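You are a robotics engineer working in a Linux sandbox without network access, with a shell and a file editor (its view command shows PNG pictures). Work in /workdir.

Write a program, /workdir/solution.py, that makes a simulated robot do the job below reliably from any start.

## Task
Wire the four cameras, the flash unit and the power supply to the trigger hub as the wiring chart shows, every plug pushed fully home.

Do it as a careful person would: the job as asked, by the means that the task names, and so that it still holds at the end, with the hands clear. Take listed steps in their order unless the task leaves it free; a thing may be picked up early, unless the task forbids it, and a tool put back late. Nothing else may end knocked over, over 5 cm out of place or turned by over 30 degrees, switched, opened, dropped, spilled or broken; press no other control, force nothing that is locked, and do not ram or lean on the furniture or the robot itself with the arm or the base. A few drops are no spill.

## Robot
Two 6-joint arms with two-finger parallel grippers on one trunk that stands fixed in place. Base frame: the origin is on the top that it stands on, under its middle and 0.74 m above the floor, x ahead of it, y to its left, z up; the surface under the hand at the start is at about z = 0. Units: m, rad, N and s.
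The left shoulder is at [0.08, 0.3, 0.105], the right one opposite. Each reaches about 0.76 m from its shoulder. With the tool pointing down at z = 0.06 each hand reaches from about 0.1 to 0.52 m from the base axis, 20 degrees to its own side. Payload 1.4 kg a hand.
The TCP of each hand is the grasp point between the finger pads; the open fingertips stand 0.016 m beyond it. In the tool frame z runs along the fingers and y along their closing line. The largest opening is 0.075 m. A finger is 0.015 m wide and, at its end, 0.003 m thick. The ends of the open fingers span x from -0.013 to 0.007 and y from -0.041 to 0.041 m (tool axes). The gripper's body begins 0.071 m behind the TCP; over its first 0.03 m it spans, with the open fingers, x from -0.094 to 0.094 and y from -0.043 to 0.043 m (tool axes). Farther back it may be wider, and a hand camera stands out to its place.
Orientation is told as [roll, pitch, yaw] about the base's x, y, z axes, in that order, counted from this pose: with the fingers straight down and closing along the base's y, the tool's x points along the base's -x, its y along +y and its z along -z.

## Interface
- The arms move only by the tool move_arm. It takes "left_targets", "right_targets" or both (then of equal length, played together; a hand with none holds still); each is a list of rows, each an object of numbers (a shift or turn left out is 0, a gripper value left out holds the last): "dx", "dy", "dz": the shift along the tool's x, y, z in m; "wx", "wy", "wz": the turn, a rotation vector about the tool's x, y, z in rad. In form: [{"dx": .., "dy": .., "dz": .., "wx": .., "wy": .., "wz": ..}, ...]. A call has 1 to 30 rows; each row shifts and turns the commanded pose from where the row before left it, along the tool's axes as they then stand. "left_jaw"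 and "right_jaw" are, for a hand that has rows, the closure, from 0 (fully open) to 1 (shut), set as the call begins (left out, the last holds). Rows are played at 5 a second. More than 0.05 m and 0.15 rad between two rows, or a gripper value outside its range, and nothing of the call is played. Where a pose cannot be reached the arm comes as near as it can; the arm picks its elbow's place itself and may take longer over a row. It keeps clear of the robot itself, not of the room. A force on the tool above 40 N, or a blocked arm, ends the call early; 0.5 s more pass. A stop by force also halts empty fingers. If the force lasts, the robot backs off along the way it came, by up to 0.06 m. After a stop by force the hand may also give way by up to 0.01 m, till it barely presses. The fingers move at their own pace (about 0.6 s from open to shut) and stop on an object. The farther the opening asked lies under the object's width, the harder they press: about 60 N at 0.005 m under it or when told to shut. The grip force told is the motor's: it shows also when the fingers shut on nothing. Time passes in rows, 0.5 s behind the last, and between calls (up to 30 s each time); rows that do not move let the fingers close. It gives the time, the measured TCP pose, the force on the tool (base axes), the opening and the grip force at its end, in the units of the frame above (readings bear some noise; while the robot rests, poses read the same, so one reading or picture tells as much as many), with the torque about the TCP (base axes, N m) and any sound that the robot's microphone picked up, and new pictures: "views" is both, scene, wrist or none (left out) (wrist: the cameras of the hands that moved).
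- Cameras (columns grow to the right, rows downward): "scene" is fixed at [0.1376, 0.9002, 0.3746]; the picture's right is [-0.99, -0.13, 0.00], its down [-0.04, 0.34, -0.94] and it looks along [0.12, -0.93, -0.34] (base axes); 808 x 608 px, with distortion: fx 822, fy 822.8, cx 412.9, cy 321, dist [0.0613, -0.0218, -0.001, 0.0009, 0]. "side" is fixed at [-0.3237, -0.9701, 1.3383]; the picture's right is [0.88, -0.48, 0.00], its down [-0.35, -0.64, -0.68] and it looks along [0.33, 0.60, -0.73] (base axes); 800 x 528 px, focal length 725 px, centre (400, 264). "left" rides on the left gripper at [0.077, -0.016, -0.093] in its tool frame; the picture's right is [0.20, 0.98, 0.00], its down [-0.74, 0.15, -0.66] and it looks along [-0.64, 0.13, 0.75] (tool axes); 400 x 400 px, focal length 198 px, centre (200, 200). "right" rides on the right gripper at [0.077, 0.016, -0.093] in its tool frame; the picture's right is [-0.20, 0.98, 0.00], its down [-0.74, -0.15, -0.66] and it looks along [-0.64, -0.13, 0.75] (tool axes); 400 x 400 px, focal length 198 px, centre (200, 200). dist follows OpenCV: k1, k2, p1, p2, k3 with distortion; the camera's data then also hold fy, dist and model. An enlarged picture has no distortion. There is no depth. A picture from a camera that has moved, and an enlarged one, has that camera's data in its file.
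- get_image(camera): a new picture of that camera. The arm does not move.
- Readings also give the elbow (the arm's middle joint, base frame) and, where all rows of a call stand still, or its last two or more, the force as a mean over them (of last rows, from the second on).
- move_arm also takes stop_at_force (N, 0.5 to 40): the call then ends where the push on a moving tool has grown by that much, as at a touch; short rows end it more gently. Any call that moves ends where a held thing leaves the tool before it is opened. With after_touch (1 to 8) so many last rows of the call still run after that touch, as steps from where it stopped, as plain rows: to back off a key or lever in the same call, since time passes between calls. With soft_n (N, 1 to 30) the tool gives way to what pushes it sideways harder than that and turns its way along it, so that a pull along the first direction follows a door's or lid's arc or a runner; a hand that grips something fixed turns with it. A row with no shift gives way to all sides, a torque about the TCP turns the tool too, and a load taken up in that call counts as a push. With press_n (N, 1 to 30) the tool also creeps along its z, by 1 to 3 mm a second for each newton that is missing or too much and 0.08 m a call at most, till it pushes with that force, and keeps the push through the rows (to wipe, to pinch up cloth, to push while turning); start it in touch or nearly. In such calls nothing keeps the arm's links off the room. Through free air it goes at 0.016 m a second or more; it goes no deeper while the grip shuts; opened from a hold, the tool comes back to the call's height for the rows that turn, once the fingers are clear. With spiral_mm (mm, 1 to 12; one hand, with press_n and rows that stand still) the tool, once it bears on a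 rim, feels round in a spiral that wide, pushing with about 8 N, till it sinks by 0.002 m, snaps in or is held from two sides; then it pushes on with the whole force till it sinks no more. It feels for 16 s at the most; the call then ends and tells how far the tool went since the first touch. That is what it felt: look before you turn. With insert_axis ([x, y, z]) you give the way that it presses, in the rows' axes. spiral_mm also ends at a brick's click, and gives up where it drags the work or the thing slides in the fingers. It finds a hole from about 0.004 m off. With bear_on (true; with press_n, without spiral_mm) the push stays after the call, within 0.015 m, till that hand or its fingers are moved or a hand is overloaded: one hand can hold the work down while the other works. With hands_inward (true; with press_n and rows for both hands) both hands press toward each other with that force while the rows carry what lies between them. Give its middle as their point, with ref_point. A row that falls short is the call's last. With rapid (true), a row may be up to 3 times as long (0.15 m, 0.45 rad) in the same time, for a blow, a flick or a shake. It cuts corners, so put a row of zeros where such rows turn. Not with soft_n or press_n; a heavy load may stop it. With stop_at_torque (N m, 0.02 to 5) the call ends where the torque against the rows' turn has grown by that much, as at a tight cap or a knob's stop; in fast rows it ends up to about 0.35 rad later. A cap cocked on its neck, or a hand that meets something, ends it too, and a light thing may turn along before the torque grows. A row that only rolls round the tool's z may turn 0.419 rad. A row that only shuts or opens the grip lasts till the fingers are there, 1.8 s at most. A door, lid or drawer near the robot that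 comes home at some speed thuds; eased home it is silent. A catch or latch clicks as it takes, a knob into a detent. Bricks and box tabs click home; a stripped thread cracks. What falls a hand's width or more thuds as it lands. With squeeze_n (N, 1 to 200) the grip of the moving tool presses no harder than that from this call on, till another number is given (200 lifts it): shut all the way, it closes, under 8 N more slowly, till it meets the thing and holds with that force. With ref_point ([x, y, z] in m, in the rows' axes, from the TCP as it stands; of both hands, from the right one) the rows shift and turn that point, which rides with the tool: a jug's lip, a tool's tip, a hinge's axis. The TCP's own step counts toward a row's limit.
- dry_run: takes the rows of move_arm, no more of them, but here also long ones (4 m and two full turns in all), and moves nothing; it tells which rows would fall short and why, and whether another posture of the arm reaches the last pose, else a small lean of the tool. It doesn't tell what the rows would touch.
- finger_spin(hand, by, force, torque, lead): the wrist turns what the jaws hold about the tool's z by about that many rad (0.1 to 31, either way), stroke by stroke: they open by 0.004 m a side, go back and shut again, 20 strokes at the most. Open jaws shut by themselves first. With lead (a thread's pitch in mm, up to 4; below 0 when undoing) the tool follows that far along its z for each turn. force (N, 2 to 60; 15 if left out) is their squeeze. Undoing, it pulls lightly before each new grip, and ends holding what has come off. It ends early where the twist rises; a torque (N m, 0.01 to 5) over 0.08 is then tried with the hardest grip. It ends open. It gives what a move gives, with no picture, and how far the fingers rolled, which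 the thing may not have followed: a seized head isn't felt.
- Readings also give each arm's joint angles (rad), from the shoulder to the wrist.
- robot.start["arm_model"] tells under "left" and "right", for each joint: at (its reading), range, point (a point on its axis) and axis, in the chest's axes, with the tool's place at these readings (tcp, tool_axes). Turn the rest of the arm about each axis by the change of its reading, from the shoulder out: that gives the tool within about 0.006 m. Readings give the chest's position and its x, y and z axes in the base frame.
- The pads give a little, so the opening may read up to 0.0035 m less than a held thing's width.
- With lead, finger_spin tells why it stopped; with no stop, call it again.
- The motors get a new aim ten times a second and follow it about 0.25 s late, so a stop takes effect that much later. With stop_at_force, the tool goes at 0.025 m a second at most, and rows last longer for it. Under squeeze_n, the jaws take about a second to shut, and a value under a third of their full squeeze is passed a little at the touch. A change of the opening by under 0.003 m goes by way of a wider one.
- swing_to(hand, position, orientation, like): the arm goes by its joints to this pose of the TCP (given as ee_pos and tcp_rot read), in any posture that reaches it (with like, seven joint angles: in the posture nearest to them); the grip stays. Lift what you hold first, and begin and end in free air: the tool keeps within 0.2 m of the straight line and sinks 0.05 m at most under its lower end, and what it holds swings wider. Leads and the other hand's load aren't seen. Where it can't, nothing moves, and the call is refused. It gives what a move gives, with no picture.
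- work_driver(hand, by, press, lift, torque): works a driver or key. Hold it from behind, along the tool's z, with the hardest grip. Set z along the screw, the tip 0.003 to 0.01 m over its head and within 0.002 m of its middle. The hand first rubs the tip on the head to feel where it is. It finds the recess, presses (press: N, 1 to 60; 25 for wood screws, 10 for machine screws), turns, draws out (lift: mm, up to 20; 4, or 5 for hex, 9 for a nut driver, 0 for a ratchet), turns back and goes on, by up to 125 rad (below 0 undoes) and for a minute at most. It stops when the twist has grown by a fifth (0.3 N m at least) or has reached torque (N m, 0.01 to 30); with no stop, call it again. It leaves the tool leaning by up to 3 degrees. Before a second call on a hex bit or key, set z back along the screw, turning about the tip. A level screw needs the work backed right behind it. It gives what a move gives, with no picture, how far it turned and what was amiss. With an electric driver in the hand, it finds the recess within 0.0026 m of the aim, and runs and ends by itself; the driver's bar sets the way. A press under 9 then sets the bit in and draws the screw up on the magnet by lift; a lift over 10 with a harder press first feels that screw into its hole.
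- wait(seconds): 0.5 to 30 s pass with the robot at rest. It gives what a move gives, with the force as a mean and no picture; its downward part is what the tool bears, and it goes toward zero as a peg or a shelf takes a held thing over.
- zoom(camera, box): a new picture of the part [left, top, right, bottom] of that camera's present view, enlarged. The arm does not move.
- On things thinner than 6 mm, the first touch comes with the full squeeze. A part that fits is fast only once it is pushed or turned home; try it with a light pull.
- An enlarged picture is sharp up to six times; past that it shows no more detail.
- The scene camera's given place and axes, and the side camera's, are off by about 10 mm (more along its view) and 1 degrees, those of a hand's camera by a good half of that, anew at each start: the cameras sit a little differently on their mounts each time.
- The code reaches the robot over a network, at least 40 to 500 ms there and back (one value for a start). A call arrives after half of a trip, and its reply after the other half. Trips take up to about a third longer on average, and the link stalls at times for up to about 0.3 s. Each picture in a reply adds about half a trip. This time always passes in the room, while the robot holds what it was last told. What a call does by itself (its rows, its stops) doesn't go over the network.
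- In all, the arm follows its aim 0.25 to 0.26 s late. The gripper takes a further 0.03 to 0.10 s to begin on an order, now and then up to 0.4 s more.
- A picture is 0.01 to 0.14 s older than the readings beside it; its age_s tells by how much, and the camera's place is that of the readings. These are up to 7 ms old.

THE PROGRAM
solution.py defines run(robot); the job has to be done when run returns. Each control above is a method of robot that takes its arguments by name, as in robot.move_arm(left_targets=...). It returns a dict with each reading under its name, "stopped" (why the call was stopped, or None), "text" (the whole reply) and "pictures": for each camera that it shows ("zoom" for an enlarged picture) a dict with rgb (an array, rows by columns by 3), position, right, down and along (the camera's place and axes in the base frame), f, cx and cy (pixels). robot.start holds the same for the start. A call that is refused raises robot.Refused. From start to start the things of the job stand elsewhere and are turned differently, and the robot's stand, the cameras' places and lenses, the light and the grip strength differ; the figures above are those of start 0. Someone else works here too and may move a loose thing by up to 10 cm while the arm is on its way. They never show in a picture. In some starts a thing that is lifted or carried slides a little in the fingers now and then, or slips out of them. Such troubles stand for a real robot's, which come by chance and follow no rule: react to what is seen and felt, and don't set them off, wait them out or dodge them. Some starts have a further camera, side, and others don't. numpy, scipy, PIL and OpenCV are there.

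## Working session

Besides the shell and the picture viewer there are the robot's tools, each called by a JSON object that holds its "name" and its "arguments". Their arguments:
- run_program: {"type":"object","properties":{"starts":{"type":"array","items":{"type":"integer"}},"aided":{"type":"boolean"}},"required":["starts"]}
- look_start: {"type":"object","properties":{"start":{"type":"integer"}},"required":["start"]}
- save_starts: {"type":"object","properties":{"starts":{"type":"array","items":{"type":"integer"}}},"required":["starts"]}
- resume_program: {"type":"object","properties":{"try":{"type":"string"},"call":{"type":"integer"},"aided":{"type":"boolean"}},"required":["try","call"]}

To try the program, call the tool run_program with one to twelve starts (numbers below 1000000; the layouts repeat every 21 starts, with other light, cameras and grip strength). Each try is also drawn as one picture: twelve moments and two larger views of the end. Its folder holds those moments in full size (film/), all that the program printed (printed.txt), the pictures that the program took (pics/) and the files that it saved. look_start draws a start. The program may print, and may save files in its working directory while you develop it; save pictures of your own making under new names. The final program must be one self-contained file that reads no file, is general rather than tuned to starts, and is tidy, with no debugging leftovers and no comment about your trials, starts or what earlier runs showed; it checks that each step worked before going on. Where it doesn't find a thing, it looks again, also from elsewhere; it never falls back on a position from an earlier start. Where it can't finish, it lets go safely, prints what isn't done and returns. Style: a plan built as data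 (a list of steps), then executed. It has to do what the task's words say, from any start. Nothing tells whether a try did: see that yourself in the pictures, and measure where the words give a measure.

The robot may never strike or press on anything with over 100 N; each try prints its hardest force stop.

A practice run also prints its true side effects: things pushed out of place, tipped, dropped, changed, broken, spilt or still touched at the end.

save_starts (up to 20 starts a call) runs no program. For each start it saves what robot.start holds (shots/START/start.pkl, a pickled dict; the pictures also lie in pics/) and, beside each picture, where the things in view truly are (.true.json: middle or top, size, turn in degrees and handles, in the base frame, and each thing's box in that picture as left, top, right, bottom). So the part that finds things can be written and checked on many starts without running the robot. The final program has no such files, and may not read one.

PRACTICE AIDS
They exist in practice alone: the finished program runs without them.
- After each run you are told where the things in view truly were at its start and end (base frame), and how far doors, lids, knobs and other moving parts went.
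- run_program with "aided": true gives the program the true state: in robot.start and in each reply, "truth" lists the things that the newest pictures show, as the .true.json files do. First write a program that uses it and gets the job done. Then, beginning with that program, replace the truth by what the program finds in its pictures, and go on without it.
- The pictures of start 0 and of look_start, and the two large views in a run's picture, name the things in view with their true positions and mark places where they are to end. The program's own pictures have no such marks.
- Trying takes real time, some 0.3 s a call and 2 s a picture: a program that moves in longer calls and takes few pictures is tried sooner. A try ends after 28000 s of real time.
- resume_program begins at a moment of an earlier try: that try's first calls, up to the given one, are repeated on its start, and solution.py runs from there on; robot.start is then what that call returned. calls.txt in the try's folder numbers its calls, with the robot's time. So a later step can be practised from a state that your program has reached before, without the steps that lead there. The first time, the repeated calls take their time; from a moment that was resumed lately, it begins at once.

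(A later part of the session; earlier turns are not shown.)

```bash
cd /workdir && wc -l src/*.py && cat src/a_geometry.py src/b_hand.py
```

```text
  216 src/a_geometry.py
  152 src/b_hand.py
  156 src/c_calib.py
  179 src/d_row.py
  157 src/e_table.py
   98 src/f_plug.py
  356 src/g_work.py
  486 src/h_job.py
 1800 total
"""Wire the cameras, the flash unit and the power supply to the trigger hub.

The hands' cameras are first calibrated against what they see. From then on all poses are given
in the row's frame: x into the devices' front faces, y to the left from the hub's middle, z up
from the table.
"""
import itertools
from dataclasses import dataclass

import cv2
import numpy as np
from numpy.lib.stride_tricks import sliding_window_view
from scipy import ndimage
from scipy.optimize import linear_sum_assignment
from scipy.spatial.transform import Rotation

MM = 0.001
AHEAD, LEFT, UP = np.eye(3)
FINGERS_DOWN = np.diag([-1.0, 1.0, -1.0])


class Trouble(Exception):
    """A step did not go as planned."""


# ---------------------------------------------------------------- geometry

def turn(vector):
    return cv2.Rodrigues(np.asarray(vector, float).reshape(3, 1))[0]


def turn_vector(matrix):
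    return Rotation.from_matrix(matrix[:3, :3]).as_rotvec()


def frame(position=(0, 0, 0), rotation=np.eye(3)):
    pose = np.eye(4)
    pose[:3, :3], pose[:3, 3] = rotation, position
    return pose


def nudge(step):
    """The frame of a shift and a rotation vector, given as six numbers."""
    return frame(step[:3], turn(step[3:]))


def inverse(pose):
    return frame(-pose[:3, :3].T @ pose[:3, 3], pose[:3, :3].T)


def apply(pose, points):
    return np.asarray(points) @ pose[:3, :3].T + pose[:3, 3]


def shifted(pose, shift):
    return frame(pose[:3, 3] + shift, pose[:3, :3])


def difference(goal, pose):
    """Shift and rotation vector that take pose to goal."""
    return np.r_[goal[:3, 3] - pose[:3, 3], turn_vector(goal[:3, :3] @ pose[:3, :3].T)]


def tool_pose(position, roll_pitch_yaw):
    return frame(position, Rotation.from_euler("xyz", roll_pitch_yaw).as_matrix() @ FINGERS_DOWN)


def picture_pose(picture):
    axes = np.array([picture["right"], picture["down"], picture["along"]]).T
    return frame(picture["position"], Rotation.from_matrix(axes).as_matrix())


def unit(vectors):
    return vectors / np.maximum(np.linalg.norm(vectors, axis=-1, keepdims=True), 1e-12)


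def wrap(angle):
    return (angle + np.pi) % (2 * np.pi) - np.pi


def heading(pose):
    return np.arctan2(pose[1, 0], pose[0, 0])


def level(pose):
    return frame(pose[:3, 3], turn(heading(pose) * UP))


def grid(origin, down, across):
    """Points origin + d + a, with a row for each d in down and a column for each a in across."""
    return origin + np.asarray(down)[:, None] + np.asarray(across)[None]


def peak(values):
    return np.unravel_index(np.argmax(values), values.shape)


# ---------------------------------------------------------------- an arm's model

SAG = np.array([0.0, 3.3, 0.9, 6.7, 10.9, 7.6]) * 1e-3  # rad a link yields for each N m
HAND_WEIGHT, HAND_CENTRE = 10.0, np.array([0.01, 0.0, -0.12])


class Chain:
    """An arm's joints, and what calibration has found out about them and the hand's camera."""

    def __init__(self, start, name):
        model = start["arm_model"][name]
        chest = frame(start["chest position"], np.array(start["chest axes"]).T)
        self.moving = [i for i, (low, high) in enumerate(model["range"]) if high > low]
        self.home = np.array(model["at"])[self.moving]
        self.limits = np.array(model["range"])[self.moving]
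        self.points = apply(chest, np.array(model["point"])[self.moving])
        self.axes = unit(np.array(model["axis"])[self.moving] @ chest[:3, :3].T)
        self.twists = np.zeros((6, 4, 4))
        self.twists[:, :3, :3] = np.cross(np.eye(3), self.axes[:, None])
        self.twists[:, :3, 3] = np.cross(self.points, self.axes)
        tool_axes = Rotation.from_matrix(np.array(model["tool_axes"]).T).as_matrix()
        self.tool = chest @ frame(model["tcp"], tool_axes)
        self.lens = (inverse(tool_pose(start[name + "_ee_pos"], start[name + "_tcp_rot"]))
                     @ picture_pose(start["pictures"][name]))
        self.world = np.eye(4)
        self.errors = np.zeros(15)  # joint offsets, the camera's shift and turn, the arm's shift

    @property
    def mount(self):
        """The camera's frame in the tool's."""
        return self.lens @ nudge(self.errors[6:12])

    @property
    def base(self):
        return self.world @ frame(self.errors[12:])

    def forward(self, angles):
        """The tool's pose as the robot would read it, and its Jacobian; also for many postures."""
        turned = (angles - self.home)[..., None, None]
        steps = (np.eye(4) + np.sin(turned) * self.twists
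                 + (1 - np.cos(turned)) * (self.twists @ self.twists))
        for joint in range(1, 6):
            steps[..., joint, :, :] = steps[..., joint - 1, :, :] @ steps[..., joint, :, :]
        pose = steps[..., 5, :, :] @ self.tool
        axes = (steps[..., :3, :3] @ self.axes[..., None])[..., 0]
        points = (steps[..., :3, :3] @ self.points[..., None])[..., 0] + steps[..., :3, 3]
        columns = np.concatenate([np.cross(axes, pose[..., None, :3, 3] - points), axes], axis=-1)
        return pose, np.swapaxes(columns, -1, -2)

    def solve(self, goal, angles):
        """Joint angles for a pose as it would be read, starting from the given ones."""
        for _ in range(30):
            pose, jacobian = self.forward(angles)
            error = difference(goal, pose)
            if np.abs(error).max() < 1e-6:
                break
            step = np.linalg.solve(jacobian.T @ jacobian + 1e-6 * np.eye(6), jacobian.T @ error)
            angles = angles + step * min(1.0, 0.3 / np.abs(step).max())
        return angles

    def margin(self, angles):
        """How far the nearest joint is from an end of its range."""
        return min((angles - self.limits[:, 0]).min(), (self.limits[:, 1] - angles).min())

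    def torques(self, angles, force, point):
        """The joint torques of a force that acts at a point of the tool."""
        pose, jacobian = self.forward(angles)
        moment = np.cross(pose[..., :3, :3] @ point, force)
        wrench = np.concatenate(np.broadcast_arrays(force, moment), axis=-1)
        return np.sum(jacobian * wrench[..., None], axis=-2)

    def bend(self, angles):
        """By how much the links stand off the joints' readings."""
        return self.errors[:6] + SAG * self.torques(angles, -HAND_WEIGHT * UP, HAND_CENTRE)

    def true_pose(self, angles):
        return self.base @ self.forward(angles + self.bend(angles))[0]

    def true_angles(self, goal, angles):
        """The joint readings, near the given ones, at which the tool truly stands at goal."""
        links = self.solve(inverse(self.base) @ goal, angles + self.errors[:6])
        return links - self.bend(links - self.bend(links))


class View:
    """A picture of a hand's camera, with the arm's state when it was taken."""

    def __init__(self, picture, chain, angles):
        self.rgb = np.ascontiguousarray(picture["rgb"])
        self.focal = picture["f"]
        self.centre = np.array([picture["cx"], picture["cy"]]) - 0.5
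        self.chain, self.angles = chain, angles
        self.free = np.ones(self.rgb.shape[:2], np.float32)  # 0 where the gripper is in the way
        self.locate()

    def locate(self):
        self.tool = self.chain.true_pose(self.angles)
        self.pose = self.tool @ self.chain.mount
        self.eye = self.pose[:3, 3]

    def pixels(self, local):
        """Where points given in the camera's axes show."""
        return local[..., :2] / np.maximum(local[..., 2:], 1e-3) * self.focal + self.centre

    def project(self, points):
        return self.pixels(apply(inverse(self.pose), points))

    def directions(self, pixels):
        """Unit rays through pixels, in the camera's axes."""
        flat = (np.asarray(pixels, float) - self.centre) / self.focal
        return unit(np.concatenate([flat, np.ones_like(flat[..., :1])], axis=-1))

    def unwarp(self, points):
        """The colours at a grid of points in space, and where they can be seen."""
        pixels = self.project(points).astype(np.float32)
        return (cv2.remap(self.rgb, pixels, None, cv2.INTER_LINEAR).astype(np.float32),
                cv2.remap(self.free, pixels, None, cv2.INTER_LINEAR) > 0.99)


# ---------------------------------------------------------------- moving a hand

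ROW_KEYS = ("dx", "dy", "dz", "wx", "wy", "wz")
FULL_OPENING = 0.075
JOINT_STIFFNESS = np.array([80.0, 80.0, 80.0, 10.0, 10.0, 10.0])  # N m / rad
SHIVERS = np.array(list(itertools.product((1, -1), repeat=6))) * (0.013, 0.027, 0.025, 0.025, 0.023, 0.014)
FADING = np.linspace(1, 0.25, 12)
SNAG = 6.5 * MM  # more than a free arm misses its aim by


class Hand:
    """One arm, commanded in true poses."""

    def __init__(self, robot, name):
        self.robot, self.name = robot, name
        self.side = 1 if name == "left" else -1
        self.chain = Chain(robot.start, name)
        self.read(robot.start)
        self.aim = self.angles
        self.last_high = self.angles  # the last posture well above the table
        self.snapped = False

    def read(self, reply):
        reading = tool_pose(reply[self.name + "_ee_pos"], reply[self.name + "_tcp_rot"])
        rough = np.array(reply[self.name + "_joint angles"])[self.chain.moving]
        self.angles = self.chain.solve(reading, rough)
        self.force = np.array(reply[self.name + "_wrist_force"])
        self.opening = reply[self.name + "_grip_width"]

    @property
    def pose(self):
        return self.chain.true_pose(self.angles)

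    def angles_at(self, goal):
        return self.chain.true_angles(goal, self.angles)

    def route(self, goals, step=0.035, angles=None):
        """Joint angles along straight lines through the goals, or None if they are out of reach."""
        angles = self.aim if angles is None else angles
        here, way = self.chain.true_pose(angles), []
        least = min(0.03, self.chain.margin(angles) - 0.005)
        for goal in goals:
            change = difference(goal, here)
            count = int(max(np.linalg.norm(change[:3]) / step, np.linalg.norm(change[3:]) / 0.12)) + 1
            for part in np.arange(1, count + 1) / count:
                pose = frame(here[:3, 3] + part * change[:3], turn(part * change[3:]) @ here[:3, :3])
                angles = self.chain.true_angles(pose, angles)
                missed = np.abs(difference(pose, self.chain.true_pose(angles))).max() > 3e-4
                if missed or self.chain.margin(angles) < least:
                    return None
                way.append(angles)
            here = goal
        return way

    def rows(self, way):
        poses = self.chain.forward(np.array([self.aim, *way]))[0]
        steps = [inverse(a) @ b for a, b in zip(poses, poses[1:])]
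        return [dict(zip(ROW_KEYS, map(float, [*step[:3, 3], *turn_vector(step)]))) for step in steps]

    def can_reach(self, goals):
        way = self.route(goals, step=0.06)
        if way is None:
            return False
        way = way[::-(len(way) // 30 + 1)][::-1]
        reply = self.robot.dry_run(**{self.name + "_targets": self.rows(way)})
        return "fall short" not in reply["text"]

    def play(self, way, opening=None):
        """Send joint angles as rows."""
        options = {} if opening is None else {self.name + "_jaw": 1 - opening / FULL_OPENING}
        for first in range(0, len(way), 30):
            part = way[first:first + 30]
            reply = self.robot.move_arm(**{self.name + "_targets": self.rows(part)}, **options)
            self.read(reply)
            self.snapped |= "snap" in reply["text"]
            self.aim = part[-1]
            if reply["stopped"] or "out of reach" in reply["text"]:
                self.aim = self.angles
                raise Trouble(f"the {self.name} arm stopped: {reply['stopped'] or 'out of reach'}")
            high = np.array(part)[self.chain.forward(np.array(part))[0][:, 2, 3] > 0.095]
            self.last_high = high[-1] if len(high) else self.last_high

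    def plan(self, goals, step=0.035):
        way = self.route(goals, step)
        if way is None:
            raise Trouble(f"a pose is out of the {self.name} arm's reach")
        return way

    def move(self, *goals, step=0.035, opening=None):
        self.play(self.plan(goals, step), opening)

    def shiver(self, way, point=np.zeros(3), fading=FADING):
        """The way with a shiver of the joints, which frees them from friction and fades at its end.

        The joints swing so that a given point of the tool stays nearly still.
        """
        moves = SHIVERS @ self.chain.torques(way[-1], np.eye(3), point).T
        swing = SHIVERS[np.linalg.norm(moves, axis=1).argmin()]
        centres = list(way[:-1]) + [way[-1]] * len(fading)
        sizes = np.r_[np.full(len(way) - 1, fading[0]), fading]
        return [centre + swing * size * (-1) ** i for i, (centre, size) in enumerate(zip(centres, sizes))] + way[-1:]

    def glide(self, *goals, step=0.035, opening=None):
        """Move through the goals, and end at the last one without friction holding the arm back."""
        way = self.plan(goals, step)
        self.play(way + self.shiver(way[-1:]), opening)

    def settle(self, *goals, step=0.035, opening=None, laden=False):
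        """Glide through free air, and make up in later moves for what the arm misses its aim by.

        A laden arm that misses it by much is held back by the lead.
        """
        for _ in range(3):
            self.glide(*goals, step=step, opening=opening)
            off = np.linalg.norm(self.chain.true_pose(self.aim)[:3, 3] - self.pose[:3, 3])
            if off > 0.003: say('      lag', round(off * 1000, 1), laden, self.force)  #DBG
            if laden and off > SNAG:
                raise Trouble("the lead is caught")
            self.aim = self.aim + np.clip(off / 0.003, 0.35, 0.9) * (self.angles - self.aim)
            if off < SNAG:
                break
            goals = goals[-1:]

    def ramp(self, aim, hold=2):
        count = int(np.abs(aim - self.aim).max() / 0.05) + 1
        self.play(list(np.linspace(self.aim, aim, count + 1)[1:]) + [aim] * hold)

    def grip(self, opening):
        self.play([self.aim] * 7, opening)

    def lean(self, force, point):
        """The change of aim with which the soft joints put a force on a point of the tool."""
        force = self.chain.base[:3, :3].T @ force
        return self.chain.torques(self.angles + self.chain.errors[:6], force, point) / JOINT_STIFFNESS

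    def view(self, box=None):
        """A picture of the hand's camera, or an enlarged part of it."""
        if box is None:
            picture = self.robot.get_image(camera=self.name)["pictures"][self.name]
        else:
            picture = self.robot.zoom(camera=self.name, box=[int(v) for v in box])["pictures"]["zoom"]
        return View(picture, self.chain, self.angles)

    def close_up(self, point, half):
        """An enlarged picture of a point's surroundings."""
        lens = self.robot.start["pictures"][self.name]
        local = apply(inverse(self.pose @ self.chain.mount), point)
        middle = np.round(local[:2] / local[2] * lens["f"] + (lens["cx"], lens["cy"]))
        middle = np.clip(middle, half, len(lens["rgb"]) - half)
        return self.view([*(middle - half), *(middle + half)])
```

```bash
cd /workdir && cat src/h_job.py
```

```text
# ---------------------------------------------------------------- the job

# Poses of the left hand in the base frame; the right hand's are their mirror images.
ROW_LOOKS = [((0.33, 0.34, 0.13), (0, -0.25, -0.35)), ((0.31, 0.26, 0.09), (0, -0.45, 0.25)),
             ((0.30, 0.20, 0.20), (0, -0.40, -0.45)), ((0.33, 0.14, 0.09), (0.2, -0.45, 0)),
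             ((0.30, 0.06, 0.13), (-0.2, -0.3, 0.5)), ((0.32, 0.0, 0.09), (0, -0.45, -0.5))]
TABLE_LOOKS = [((0.28, 0.03, 0.13), (0, 0, -1.4)), ((0.28, 0.15, 0.15), (0, 0, -1.4)),
               ((0.28, 0.28, 0.15), (0, 0, -1.4)), ((0.28, 0.41, 0.15), (0, 0, -1.3))]
PARKED = ((0.30, 0.38, 0.15), (0, 0, -0.3))
OTHER_LOOKS = [(0, 0, 0), (0.04, 0.04, -0.01), (-0.02, -0.04, -0.02), (0.03, 0.09, 0)]  # shifts for looking again
FINGER_BOX = (100, 80, 300, 280)
TABLE_AREA = ((-0.34, -0.62), (0.09, 0.62))


def station(hand, look, shift=0):
    """The true pose of a hand that is sent to a look."""
    position, angles = look
    mirror = np.array([1, hand.side, 1])
    pose = tool_pose((np.array(position) + shift) * mirror, np.array(angles) * mirror * hand.side)
    return hand.chain.true_pose(hand.chain.solve(pose, hand.chain.home))


class Wire:
    """A connection that the chart asks for. Seen from above, its cable will hang as half an ellipse."""

    def __init__(self, name, device, port):
        self.name, self.kind, self.port = name, port.kind, port
        self.sockets = sorted((device, port), key=lambda socket: -socket.y)
        self.middle = np.array([-BODY - RELIEF, (device.y + port.y) / 2])
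        half = abs(device.y - port.y) / 2
        self.axes = np.array([np.sqrt(2 * (CABLE_LENGTH / np.pi) ** 2 - half ** 2), half])
        turns = np.linspace(0, np.pi, 70)
        self.loop = self.middle + self.axes * np.c_[-np.sin(turns), np.cos(turns)]

    def course(self, filled):
        """Points above which the lead hangs when these sockets are filled."""
        ends = [socket.y for socket in self.sockets if socket in filled]
        straight = np.arange(0, BODY + RELIEF if len(ends) == 2 else 0.11, 0.005)
        points = np.array([(-x, y) for y in ends for x in straight]).reshape(-1, 2)
        return np.r_[points, self.loop] if len(ends) == 2 else points

    def blocks(self, plug):
        """Whether this wire's plugs leave the fingers no room to take a loose one."""
        return room_to_take(plug.kind, plug.pose, self.sockets) < min(0.003, room_to_take(plug.kind, plug.pose, ()))

    def strain(self, other):
        """From 0 on, how taut this wire's cable and another's would be if they were hooked together."""
        return max(np.ptp([socket.y for socket in self.sockets + other.sockets]) - 0.3, 0) / 0.025

    def hindrance(self, plug):
        """How much harder this wire makes it to take a loose plug."""
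        inside = np.linalg.norm((plug.middle[:2] - self.middle) / self.axes) < 1
        return (3 * self.blocks(plug) + covered(plug.pose, self.course(self.sockets))
                + covered(plug.pose, self.loop[self.loop[:, 0] < -0.12]) + 0.15 * inside)


def covered(pose, cables):
    """From 1 for a plug right under cables to 0 for one well away from them."""
    return np.exp(-(gap(apply(pose, np.outer(np.linspace(-0.045, 0.005, 8), AHEAD)), cables) / 0.022) ** 2)


def pairings(items):
    """Every way to split an even number of items into pairs."""
    if not items:
        yield []
    for k in range(1, len(items)):
        for rest in pairings(items[1:k] + items[k + 1:]):
            yield [(items[0], items[k]), *rest]


@dataclass
class Lead:
    """A lead as it was first found on the table."""
    plugs: list  # from left to right
    trail: np.ndarray

    def overlaps(self, other):
        """Whether this lead's cable runs into the other's loop, so that the two may be hooked together."""
        loop = other.trail.astype(np.float32)
        return max(cv2.pointPolygonTest(loop, point.tolist(), True) for point in self.trail) > 0.004


def pair_up(table, plugs):
    """Sort plugs of one kind into leads, by their cables and by how they lie."""
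    plugs = sorted(plugs, key=lambda plug: -plug.middle[1])
    arrivals = [table.follow(plug, plugs) for plug in plugs]
    costs, trails = {}, {}
    for i, j in itertools.combinations(range(len(plugs)), 2):
        (forth, trail), (back, other_trail) = arrivals[i][j], arrivals[j][i]
        beside = inverse(plugs[i].pose) @ plugs[j].pose
        unusual = np.hypot(beside[0, 3], abs(beside[1, 3]) - 0.068)
        costs[i, j] = min((forth + back) / 2, 25) + min(unusual / 0.004, 8)
        trails[i, j] = trail if forth < back else other_trail
    say('  pairing', sorted(round(float(sum(costs[pair] for pair in pairs)), 1) for pairs in pairings(list(range(len(plugs)))))[:3])  #DBG
    best = min(pairings(list(range(len(plugs)))), key=lambda pairs: sum(costs[pair] for pair in pairs))
    return [Lead([plugs[i], plugs[j]], trails[i, j]) for i, j in best]


def find_leads(table):
    """All the leads on the table."""
    leads = []
    for kind in KINDS:
        count = sum(socket.kind is kind for socket in SOCKETS)
        plugs = table.plugs(kind)[:count]
        if len(plugs) < count:
            raise Trouble(f"a {kind.name} plug is not to be seen")
        leads += pair_up(table, plugs)
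    return leads


def best_order(wires, leads):
    """The wires with a lead for each, so that few loose plugs get covered by cables and no cable is drawn taut."""
    covers = np.array([[sum(map(wire.hindrance, lead.plugs)) for lead in leads] for wire in wires])
    drag = np.array([[((wire.middle[1] - np.mean([plug.middle[1] for plug in lead.plugs])) / 0.1) ** 2
                      if lead.plugs[0].kind is wire.kind else np.inf for lead in leads] for wire in wires])
    numbers = np.arange(len(wires))
    orders = np.array(list(itertools.permutations(numbers)))
    earlier, later = np.triu_indices(len(wires), 1)
    options = []
    for choice in orders[np.isfinite(drag[numbers, orders].sum(axis=1))]:
        costs = covers[orders[:, earlier], choice[orders[:, later]]].sum(axis=1)
        strain = sum(wires[i].strain(wires[j]) for i, j in zip(earlier, later)
                     if leads[choice[i]].overlaps(leads[choice[j]]))
        options.append((costs.min() + drag[numbers, choice].sum() + strain, orders[costs.argmin()], choice))
    _, order, choice = min(options, key=lambda option: option[0])
    say('order', round(_, 2), [(wires[i].name.split()[1], round(leads[choice[i]].plugs[0].middle[1] * 1000)) for i in order])  #DBG
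    return {wires[i]: leads[choice[i]] for i in order}


def apart(pose, other):
    """How far a plug's middle moves from one pose to the other, with something added for its turn."""
    middles = apply(pose, -BODY / 2 * AHEAD), apply(other, -BODY / 2 * AHEAD)
    return np.linalg.norm(middles[0] - middles[1]) + 0.02 * abs(wrap(heading(pose) - heading(other)))


def mismatch(plug, found):
    """How unlikely it is that something found on the table is this plug."""
    moved = apart(plug.pose, found.pose)
    return (min(moved / 0.005, 2.5) + (moved / 0.07) ** 2) * (1 if plug.seen else 0.3) + 20 * max(0.75 - found.score, 0)


class Job:
    """The steps of the job. Each tells whether it is done or has to be run again."""

    def __init__(self, robot):
        self.hands = [Hand(robot, name) for name in ("left", "right")]
        self.workers = [Worker(hand) for hand in self.hands]
        self.gripper = {}  # for each hand, a full view in which its open gripper is marked
        self.wires = []
        self.hooked = set()  # wires whose leads overlap though they go to opposite sides of the hub
        self.loose = {}  # the plug on the table for each socket that is empty
        self.filled = {}  # the seat of the plug in each other socket
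        self.table, self.table_changed = None, False
        self.doubted = []  # where a closer look showed no plug

    def cables(self, filled):
        return np.concatenate([wire.course(filled) for wire in self.wires])

    # ------------------------------------------------------------ looking

    def park(self, hand):
        if hand.route([above(hand.pose, TRAVEL_HEIGHT), station(hand, PARKED)]) is None:
            hand.ramp(hand.last_high)
        hand.move(above(hand.pose, TRAVEL_HEIGHT))
        hand.move(station(hand, PARKED), opening=FULL_OPENING)

    def survey(self, attempt):
        """Calibrate the hands, find the sockets and read the chart."""
        views, close, tips, table = [], [], {}, []
        for hand in self.hands:
            full, zoomed = [], []
            hand.chain.world = np.eye(4)
            hand.move(station(hand, ((0.33, 0.3, 0.14), (0, 0, 0))), opening=FULL_OPENING)
            for look in ROW_LOOKS + TABLE_LOOKS:
                hand.settle(station(hand, look, OTHER_LOOKS[attempt]))
                full.append(hand.view())
                zoomed.append(hand.view(FINGER_BOX))
            self.park(hand)
            full[0].free = (~ndimage.binary_dilation(gripper_silhouette(full), iterations=3)).astype(np.float32)
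            self.gripper[hand] = full[0]
            tips[hand.chain] = fingertip_rays(zoomed)
            close += zoomed[:len(ROW_LOOKS)]
            table += full[len(ROW_LOOKS):]
            views += [mask_gripper(view, full[0]) for view in full + zoomed[:len(ROW_LOOKS)]]
        keep('survey', views, list(tips.values()))  #DBG
        find_row(Calibration(views, tips), close)
        for view in self.gripper.values():
            mask_fingers(view, FULL_OPENING)
        sockets = camera_sockets(views)
        wires = [Wire("the power supply", SUPPLY, HUB_POWER), Wire("the flash unit", FLASH, HUB_FLASH)]
        wires += [Wire(f"the {colour} camera", sockets[colour], port)
                  for colour, port in zip(chart_order(views), HUB_PORTS)]
        self.table = TableMap(table, *TABLE_AREA)
        leads = best_order(wires, find_leads(self.table))
        self.wires = list(leads)
        self.hooked = {wire for one, other in itertools.combinations(wires, 2) for wire in (one, other)
                       if one.strain(other) > 0 and leads[one].overlaps(leads[other])}
        say('hooked', [wire.name for wire in self.hooked])  #DBG
        self.loose = {socket: plug for wire, lead in leads.items() for socket, plug in zip(wire.sockets, lead.plugs)}
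        keep('table', table, self.table, list(self.loose.values())); say('leads', [(round(s.y * 1000), *np.round(p.middle[:2] * 1000).astype(int).tolist(), round(np.degrees(heading(p.pose))), round(p.score, 2)) for s, p in self.loose.items()])  #DBG
        return True

    def scan(self, attempt):
        """Look the table over again, unless nothing has changed since the last time."""
        if not self.table_changed:
            return
        views = []
        for hand in self.hands:
            for look in reversed(TABLE_LOOKS):
                goal = station(hand, look, OTHER_LOOKS[attempt // 2 % len(OTHER_LOOKS)])
                hand.move(above(hand.pose, TRAVEL_HEIGHT), goal, opening=FULL_OPENING)
                views.append(mask_gripper(hand.view(), self.gripper[hand]))
            self.park(hand)
        self.track(views)

    def track(self, views):
        """Find the loose plugs again, and tell which is which by where each lay before."""
        self.table, self.table_changed = TableMap(views, *TABLE_AREA), False
        for kind in KINDS:
            known = [plug for plug in self.loose.values() if plug.kind is kind]
            hints = [(plug, 1.15) for plug in known] + [(plug, 0.65) for plug in self.doubted if plug.kind is kind]
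            found = self.table.plugs(kind, hints=hints)[:len(known) + 3] if known else []
            costs = [[mismatch(plug, other) for other in found] + [8 if plug.seen else 12] * len(known) for plug in known]
            for i, j in zip(*linear_sum_assignment(np.reshape(costs, (len(known), len(found) + len(known))))):
                if j < len(found):
                    known[i].pose, known[i].score, known[i].seen = found[j].pose, found[j].score, True
                if j >= len(found) or costs[i][j] > 3: say('   match', kind.name, known[i].middle * 1000, j < len(found), round(costs[i][j], 1))  #DBG
        keep('table', views, self.table, list(self.loose.values())); say('leads', [(round(s.y * 1000), *np.round(p.middle[:2] * 1000).astype(int).tolist(), round(np.degrees(heading(p.pose))), round(p.score, 2)) for s, p in self.loose.items()])  #DBG

    # ------------------------------------------------------------ choosing

    def begins_at_hub(self, wire):
        """Whether a lead's end for the hub goes in first, lest the other end drag it into a hook."""
        return (wire in self.hooked
                and np.sign(wire.port.y) * (wire.port.y - self.loose[wire.port].middle[1]) < 0.045)

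    def next_sockets(self, wire):
        """The sockets with which a wire can go on, the better one first.

        A plug that is carried past its partner would turn the lead over.
        """
        empty = [socket for socket in wire.sockets if socket in self.loose]
        if len(empty) == 1:
            return empty
        if self.begins_at_hub(wire):
            return [wire.port]
        outward, cost = {}, {}
        for side, socket, other in zip((1, -1), empty, empty[::-1]):
            plug, partner = self.loose[socket], self.loose[other]
            awkward = ((room_to_take(plug.kind, plug.pose, self.filled) < 0.002)
                       + 0.5 * (room_to_take(partner.kind, partner.pose, [socket]) < 0.004))
            outward[socket] = side * (socket.y - plug.middle[1])
            cost[socket] = abs(outward[socket] - 0.06) + max(-outward[socket], 0) + 0.2 * awkward
        return [socket for socket in sorted(empty, key=cost.get) if outward[socket] >= min(-0.02, max(outward.values()))]

    def can_bring(self, worker, grasp, plug, goal, room=0.002, ask=True):
        """Whether a hand can take a plug in this way and bring it to a goal."""
        start, end = level(plug.pose) @ grasp.tool(plug.kind), goal @ grasp.tool(plug.kind)
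        if (room_to_take(plug.kind, level(plug.pose), self.filled, grasp) < room
                or clearance(end, plug.kind.width, ()) < 0.0044):
            return False
        onward = path(start, end, CARRY_HEIGHT) if end[2, 3] > 0.035 else [shifted(end, LIFT), end]
        goals = path(worker.hand.pose, start, TRAVEL_HEIGHT) + onward
        return worker.hand.can_reach(goals) if ask else worker.hand.route(goals, 0.1) is not None

    def way(self, plug, goal, grasps, ask=True):
        """The first hand and grasp with which a plug can be brought to a goal, or None."""
        middle = apply(inverse(self.hands[0].chain.world), (plug.middle + goal[:3, 3]) / 2)
        workers = sorted(self.workers, key=lambda worker: -worker.hand.side * middle[1])
        return next(((worker, grasp) for grasp in grasps for worker in workers
                     if self.can_bring(worker, grasp, plug, goal, ask=ask)), None)

    def rest(self, socket, middle):
        """How far beside its lead's other end a socket's plug lies there, and which way its cable will turn it."""
        plug = self.loose[socket]
        partner = next(other for wire in self.wires if socket in wire.sockets for other in wire.sockets if other != socket)
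        side = np.sign(socket.y - partner.y)
        if partner in self.loose:
            return (side * (middle - self.loose[partner].middle)[1],
                    heading(plug.pose) + 5 * (middle - plug.middle) @ level(plug.pose)[:3, 1])
        beside = side * (middle[1] - partner.y)
        return beside, side * np.clip(4.9 * beside - 9.6 * middle[0] - 0.8, -0.3, 1.6)

    def better_spots(self, socket):
        """Poses near that of a socket's plug from which it will be easy to take in its turn, the best first."""
        plug, spots = self.loose[socket], []
        earlier = itertools.takewhile(lambda wire: socket not in wire.sockets, self.wires)
        filled_then = {*self.filled, *(other for wire in earlier for other in wire.sockets)}
        cables, cables_then = self.cables(self.filled), self.cables(filled_then)
        others = np.reshape([other.middle for other in self.loose.values() if other is not plug], (-1, 3))
        clutter = ndimage.uniform_filter(sum(self.table.lying.values()), 25)
        for x, y in itertools.product(np.arange(-0.22, -0.055, 0.0125), np.arange(-0.1, 0.11, 0.0125)):
            middle = np.array([x, np.clip(plug.middle[1], -0.35, 0.35) + y, plug.kind.height / 2])
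            shift = middle - plug.middle
            beside, angle = self.rest(socket, middle)
            pose, sprung = plug_pose(middle, np.clip(angle, -0.8, 0.8)), plug_pose(middle - 0.3 * shift, angle)
            trail = plug.middle + np.outer(np.linspace(0.3, 1, 12), shift)
            crossing = max(min(gap(plug.middle[None], cables), 0.015) - gap(trail, cables), 0)
            cost = (np.linalg.norm(shift) / 0.05 + 0.5 * abs(angle) + crossing / 0.003 + covered(sprung, cables_then)
                    + max(0.06 - beside, 0, beside - 0.24) / 0.02 + 3 * self.table.at(clutter, middle[None])[0]
                    + 4 * np.exp(-(gap(trail, others) / 0.035) ** 2))
            if np.linalg.norm(shift) > 0.025:
                spots.append((cost, pose, sprung))
        doubtful = []
        for _, pose, sprung in sorted(spots, key=lambda spot: spot[0]):
            if all(room_to_take(plug.kind, end, filled_then) > 0.006 for end in (pose, sprung)):
                if self.way(Plug(plug.kind, sprung), frame(socket.place), PLUGGING_GRASPS[:2], ask=False):
                    yield pose
                else:
                    doubtful.append(pose)
        yield from doubtful

    # ------------------------------------------------------------ doing

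    def side_step(self, hand, grasp, plug, goal, attempt):
        """The best side step that a hand can make in taking a plug, or None if it needs none."""
        tool = level(plug.pose) @ grasp.tool(plug.kind)
        reach = grasp.back + plug.kind.tip if goal[2, 3] > 0.035 else 0.02
        for back, across in side_steps(tool, reach, self.cables(self.filled), 0.018 + 0.005 * (attempt % 4), goal):
            start = shifted(tool, back + across)
            if np.allclose(start, tool) or (clearance(start, plug.kind.width, self.filled) > 0
                                            and hand.can_reach([shifted(start, HOVER), start, tool])):
                return back, across
        return None

    def take(self, worker, grasp, plug, goal, attempt):
        """Take a loose plug, if a closer look shows it as it seemed to lie."""
        expected, self.table_changed = plug.pose, True
        pose = worker.find(plug, grasp)
        if pose is None or min(self.loose.values(), key=lambda other: apart(other.pose, pose)) is not plug:
            self.doubted = self.doubted[-2:] + [Plug(plug.kind, expected)]
            plug.seen = False
            raise Trouble("the plug is no longer where it was seen")
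        plug.pose = pose
        if apart(pose, expected) > 0.02 or not self.can_bring(worker, grasp, plug, goal, room=0.001):
            self.table_changed = False
            raise Trouble("the plug lies otherwise than it seemed")
        plug.seen, self.doubted = False, []
        worker.take(pose, grasp, self.side_step(worker.hand, grasp, plug, goal, attempt))

    def rearrange(self, socket, grasps):
        """Move a socket's plug to where it is easier to take."""
        plug = self.loose[socket]
        for goal in itertools.islice(self.better_spots(socket), 0, 24, 4):
            way = self.way(plug, goal, grasps)
            if way:
                worker, grasp = way
                say('RELAY', plug.kind.name, plug.middle * 1000, round(np.degrees(heading(plug.pose))), '->', apply(goal, -BODY / 2 * AHEAD) * 1000, round(np.degrees(heading(goal))), worker.hand.name, grasp.pitch, grasp.back, round(grasp.yaw, 1), socket.name)  #DBG
                self.take(worker, grasp, plug, goal, 0)
                worker.lay_down(goal)
                plug.pose = goal
                return
        self.table_changed = True
        raise Trouble("no hand can take the plug as it lies")

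    def make_room(self, attempt, wire):
        """Move aside the other leads' plugs that this wire's would block."""
        self.scan(attempt)
        blocked = [socket for socket, plug in self.loose.items() if socket not in wire.sockets and wire.blocks(plug)]
        if blocked:
            self.rearrange(blocked[attempt % len(blocked)], BODY_GRASPS + CABLE_GRASPS)
        return not blocked

    def connect(self, attempt, wire, count):
        """Plug in an end of a wire, after which so many of its two are in."""
        if sum(socket in self.filled for socket in wire.sockets) >= count:
            return True
        self.scan(attempt)
        sockets = self.next_sockets(wire)
        socket = sockets[attempt // 4 % len(sockets)]
        plug, goal = self.loose[socket], frame(socket.place)
        way = self.way(plug, goal, PLUGGING_GRASPS)
        if attempt % 4 == 3 or way is None:
            self.rearrange(socket, CABLE_GRASPS + BODY_GRASPS if attempt % 8 == 3 else BODY_GRASPS + CABLE_GRASPS)
            return False
        worker, grasp = way
        say('PLACE', plug.kind.name, plug.middle * 1000, round(np.degrees(heading(plug.pose))), '->', socket.name, worker.hand.name, grasp.pitch, round(gap(plug.middle[None], self.cables(self.filled)) * 1000))  #DBG
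        self.take(worker, grasp, plug, goal, attempt)
        for end in set(wire.sockets) & set(self.loose):
            self.loose[end].seen = False
        if plug.kind is DATA and worker.holds(DATA.height) and worker.lay_flat((-1) ** attempt, self.filled):
            say('TROUBLE laid flat')  #DBG
            return False
        lifted = worker.hand.pose
        try:
            seat = worker.plug_in(socket)
        except Trouble:
            worker.put_back(lifted)
            raise
        self.filled[socket] = seat
        del self.loose[socket]
        worker.let_go()
        seat.plug, seat.fit = worker.see_seat(socket.kind, seat)
        return True

    def make_sure(self, socket):
        """Look at a plug that is in, and push it home again if a tug at its cable has shifted it."""
        seat = self.filled[socket]
        pose, fit = seat.worker.see_seat(socket.kind, seat)
        if seat.matches(pose, fit):
            return
        if not seat.worker.press_again(seat, np.clip(seat.plug[0, 3] - pose[0, 3], 0, 0.005)):
            del self.filled[socket]
            self.loose[socket] = Plug(socket.kind, frame((-0.02, socket.y, 0)), seen=False)
            self.table_changed = True
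            raise Trouble(f"the plug has come out of {socket.name}")
        seat.worker.let_go()
        seat.fit = 0
        seat.plug, seat.fit = seat.worker.see_seat(socket.kind, seat)

    def inspect(self, attempt):
        """Make sure of every plug, after putting back any that has come out."""
        if not all(self.connect(attempt, wire, count) for wire in self.wires for count in (1, 2)):
            return False
        for worker in self.workers:
            for socket in sorted(self.filled, key=lambda socket: socket.y * worker.hand.side):
                if self.filled[socket].worker is worker:
                    self.make_sure(socket)
            self.park(worker.hand)
        return True

    def clear_hands(self):
        """Let go of what is held and take both hands out of the way."""
        for worker in self.workers:
            hand = worker.hand
            for _ in range(3):
                try:
                    if worker.held is not None:
                        worker.let_go()
                    if np.linalg.norm(difference(station(hand, PARKED), hand.pose)[:3]) > 0.03:
                        self.park(hand)
                    break
                except Trouble as trouble:
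                    print(trouble)
                    say('TROUBLE clearing', trouble)  #DBG


@dataclass
class Step:
    text: str
    action: object
    arguments: tuple = ()
    attempts: int = 16
    needed: bool = True


def attempt_step(job, step):
    """Run a step till it is done. Tells whether it was."""
    for attempt in range(step.attempts):
        try:
            if step.action(attempt, *step.arguments):
                return True
        except Trouble as trouble:
            print(f"{step.text}: {trouble}")
            say('TROUBLE', trouble)  #DBG
        finally:
            job.clear_hands()
    return False


def execute(job, plan):
    """Do the steps in turn. Tells whether all that are needed have been done."""
    for number, step in enumerate(plan):
        if not attempt_step(job, step) and step.needed:
            print("Not done:", "; ".join(left.text for left in plan[number:] if left.needed))
            say('NOT DONE', len(job.filled))  #DBG
            return False
    return True


def wiring_plan(job):
    """The steps for the leads, one after the other; but hooked leads get their first ends plugged in together."""
    plan, together = [], [wire for wire in job.wires if job.begins_at_hub(wire)]
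    for wire in job.wires:
        for begun in together[together.index(wire):] if wire in together else [wire]:
            plan += [Step(f"make room for the lead of {begun.name}", job.make_room, (begun,), attempts=5, needed=False),
                     Step(f"plug in one end of the lead of {begun.name}", job.connect, (begun, 1))]
        plan.append(Step(f"plug in the other end of the lead of {wire.name}", job.connect, (wire, 2)))
    return plan + [Step("make sure that every plug is still home", job.inspect)]


def run(robot):
    job = Job(robot)
    survey = Step("find the sockets, the chart and the leads, to wire the hub", job.survey, attempts=3)
    if execute(job, [survey]) and execute(job, wiring_plan(job)):
        print("All six leads are plugged in.")
```

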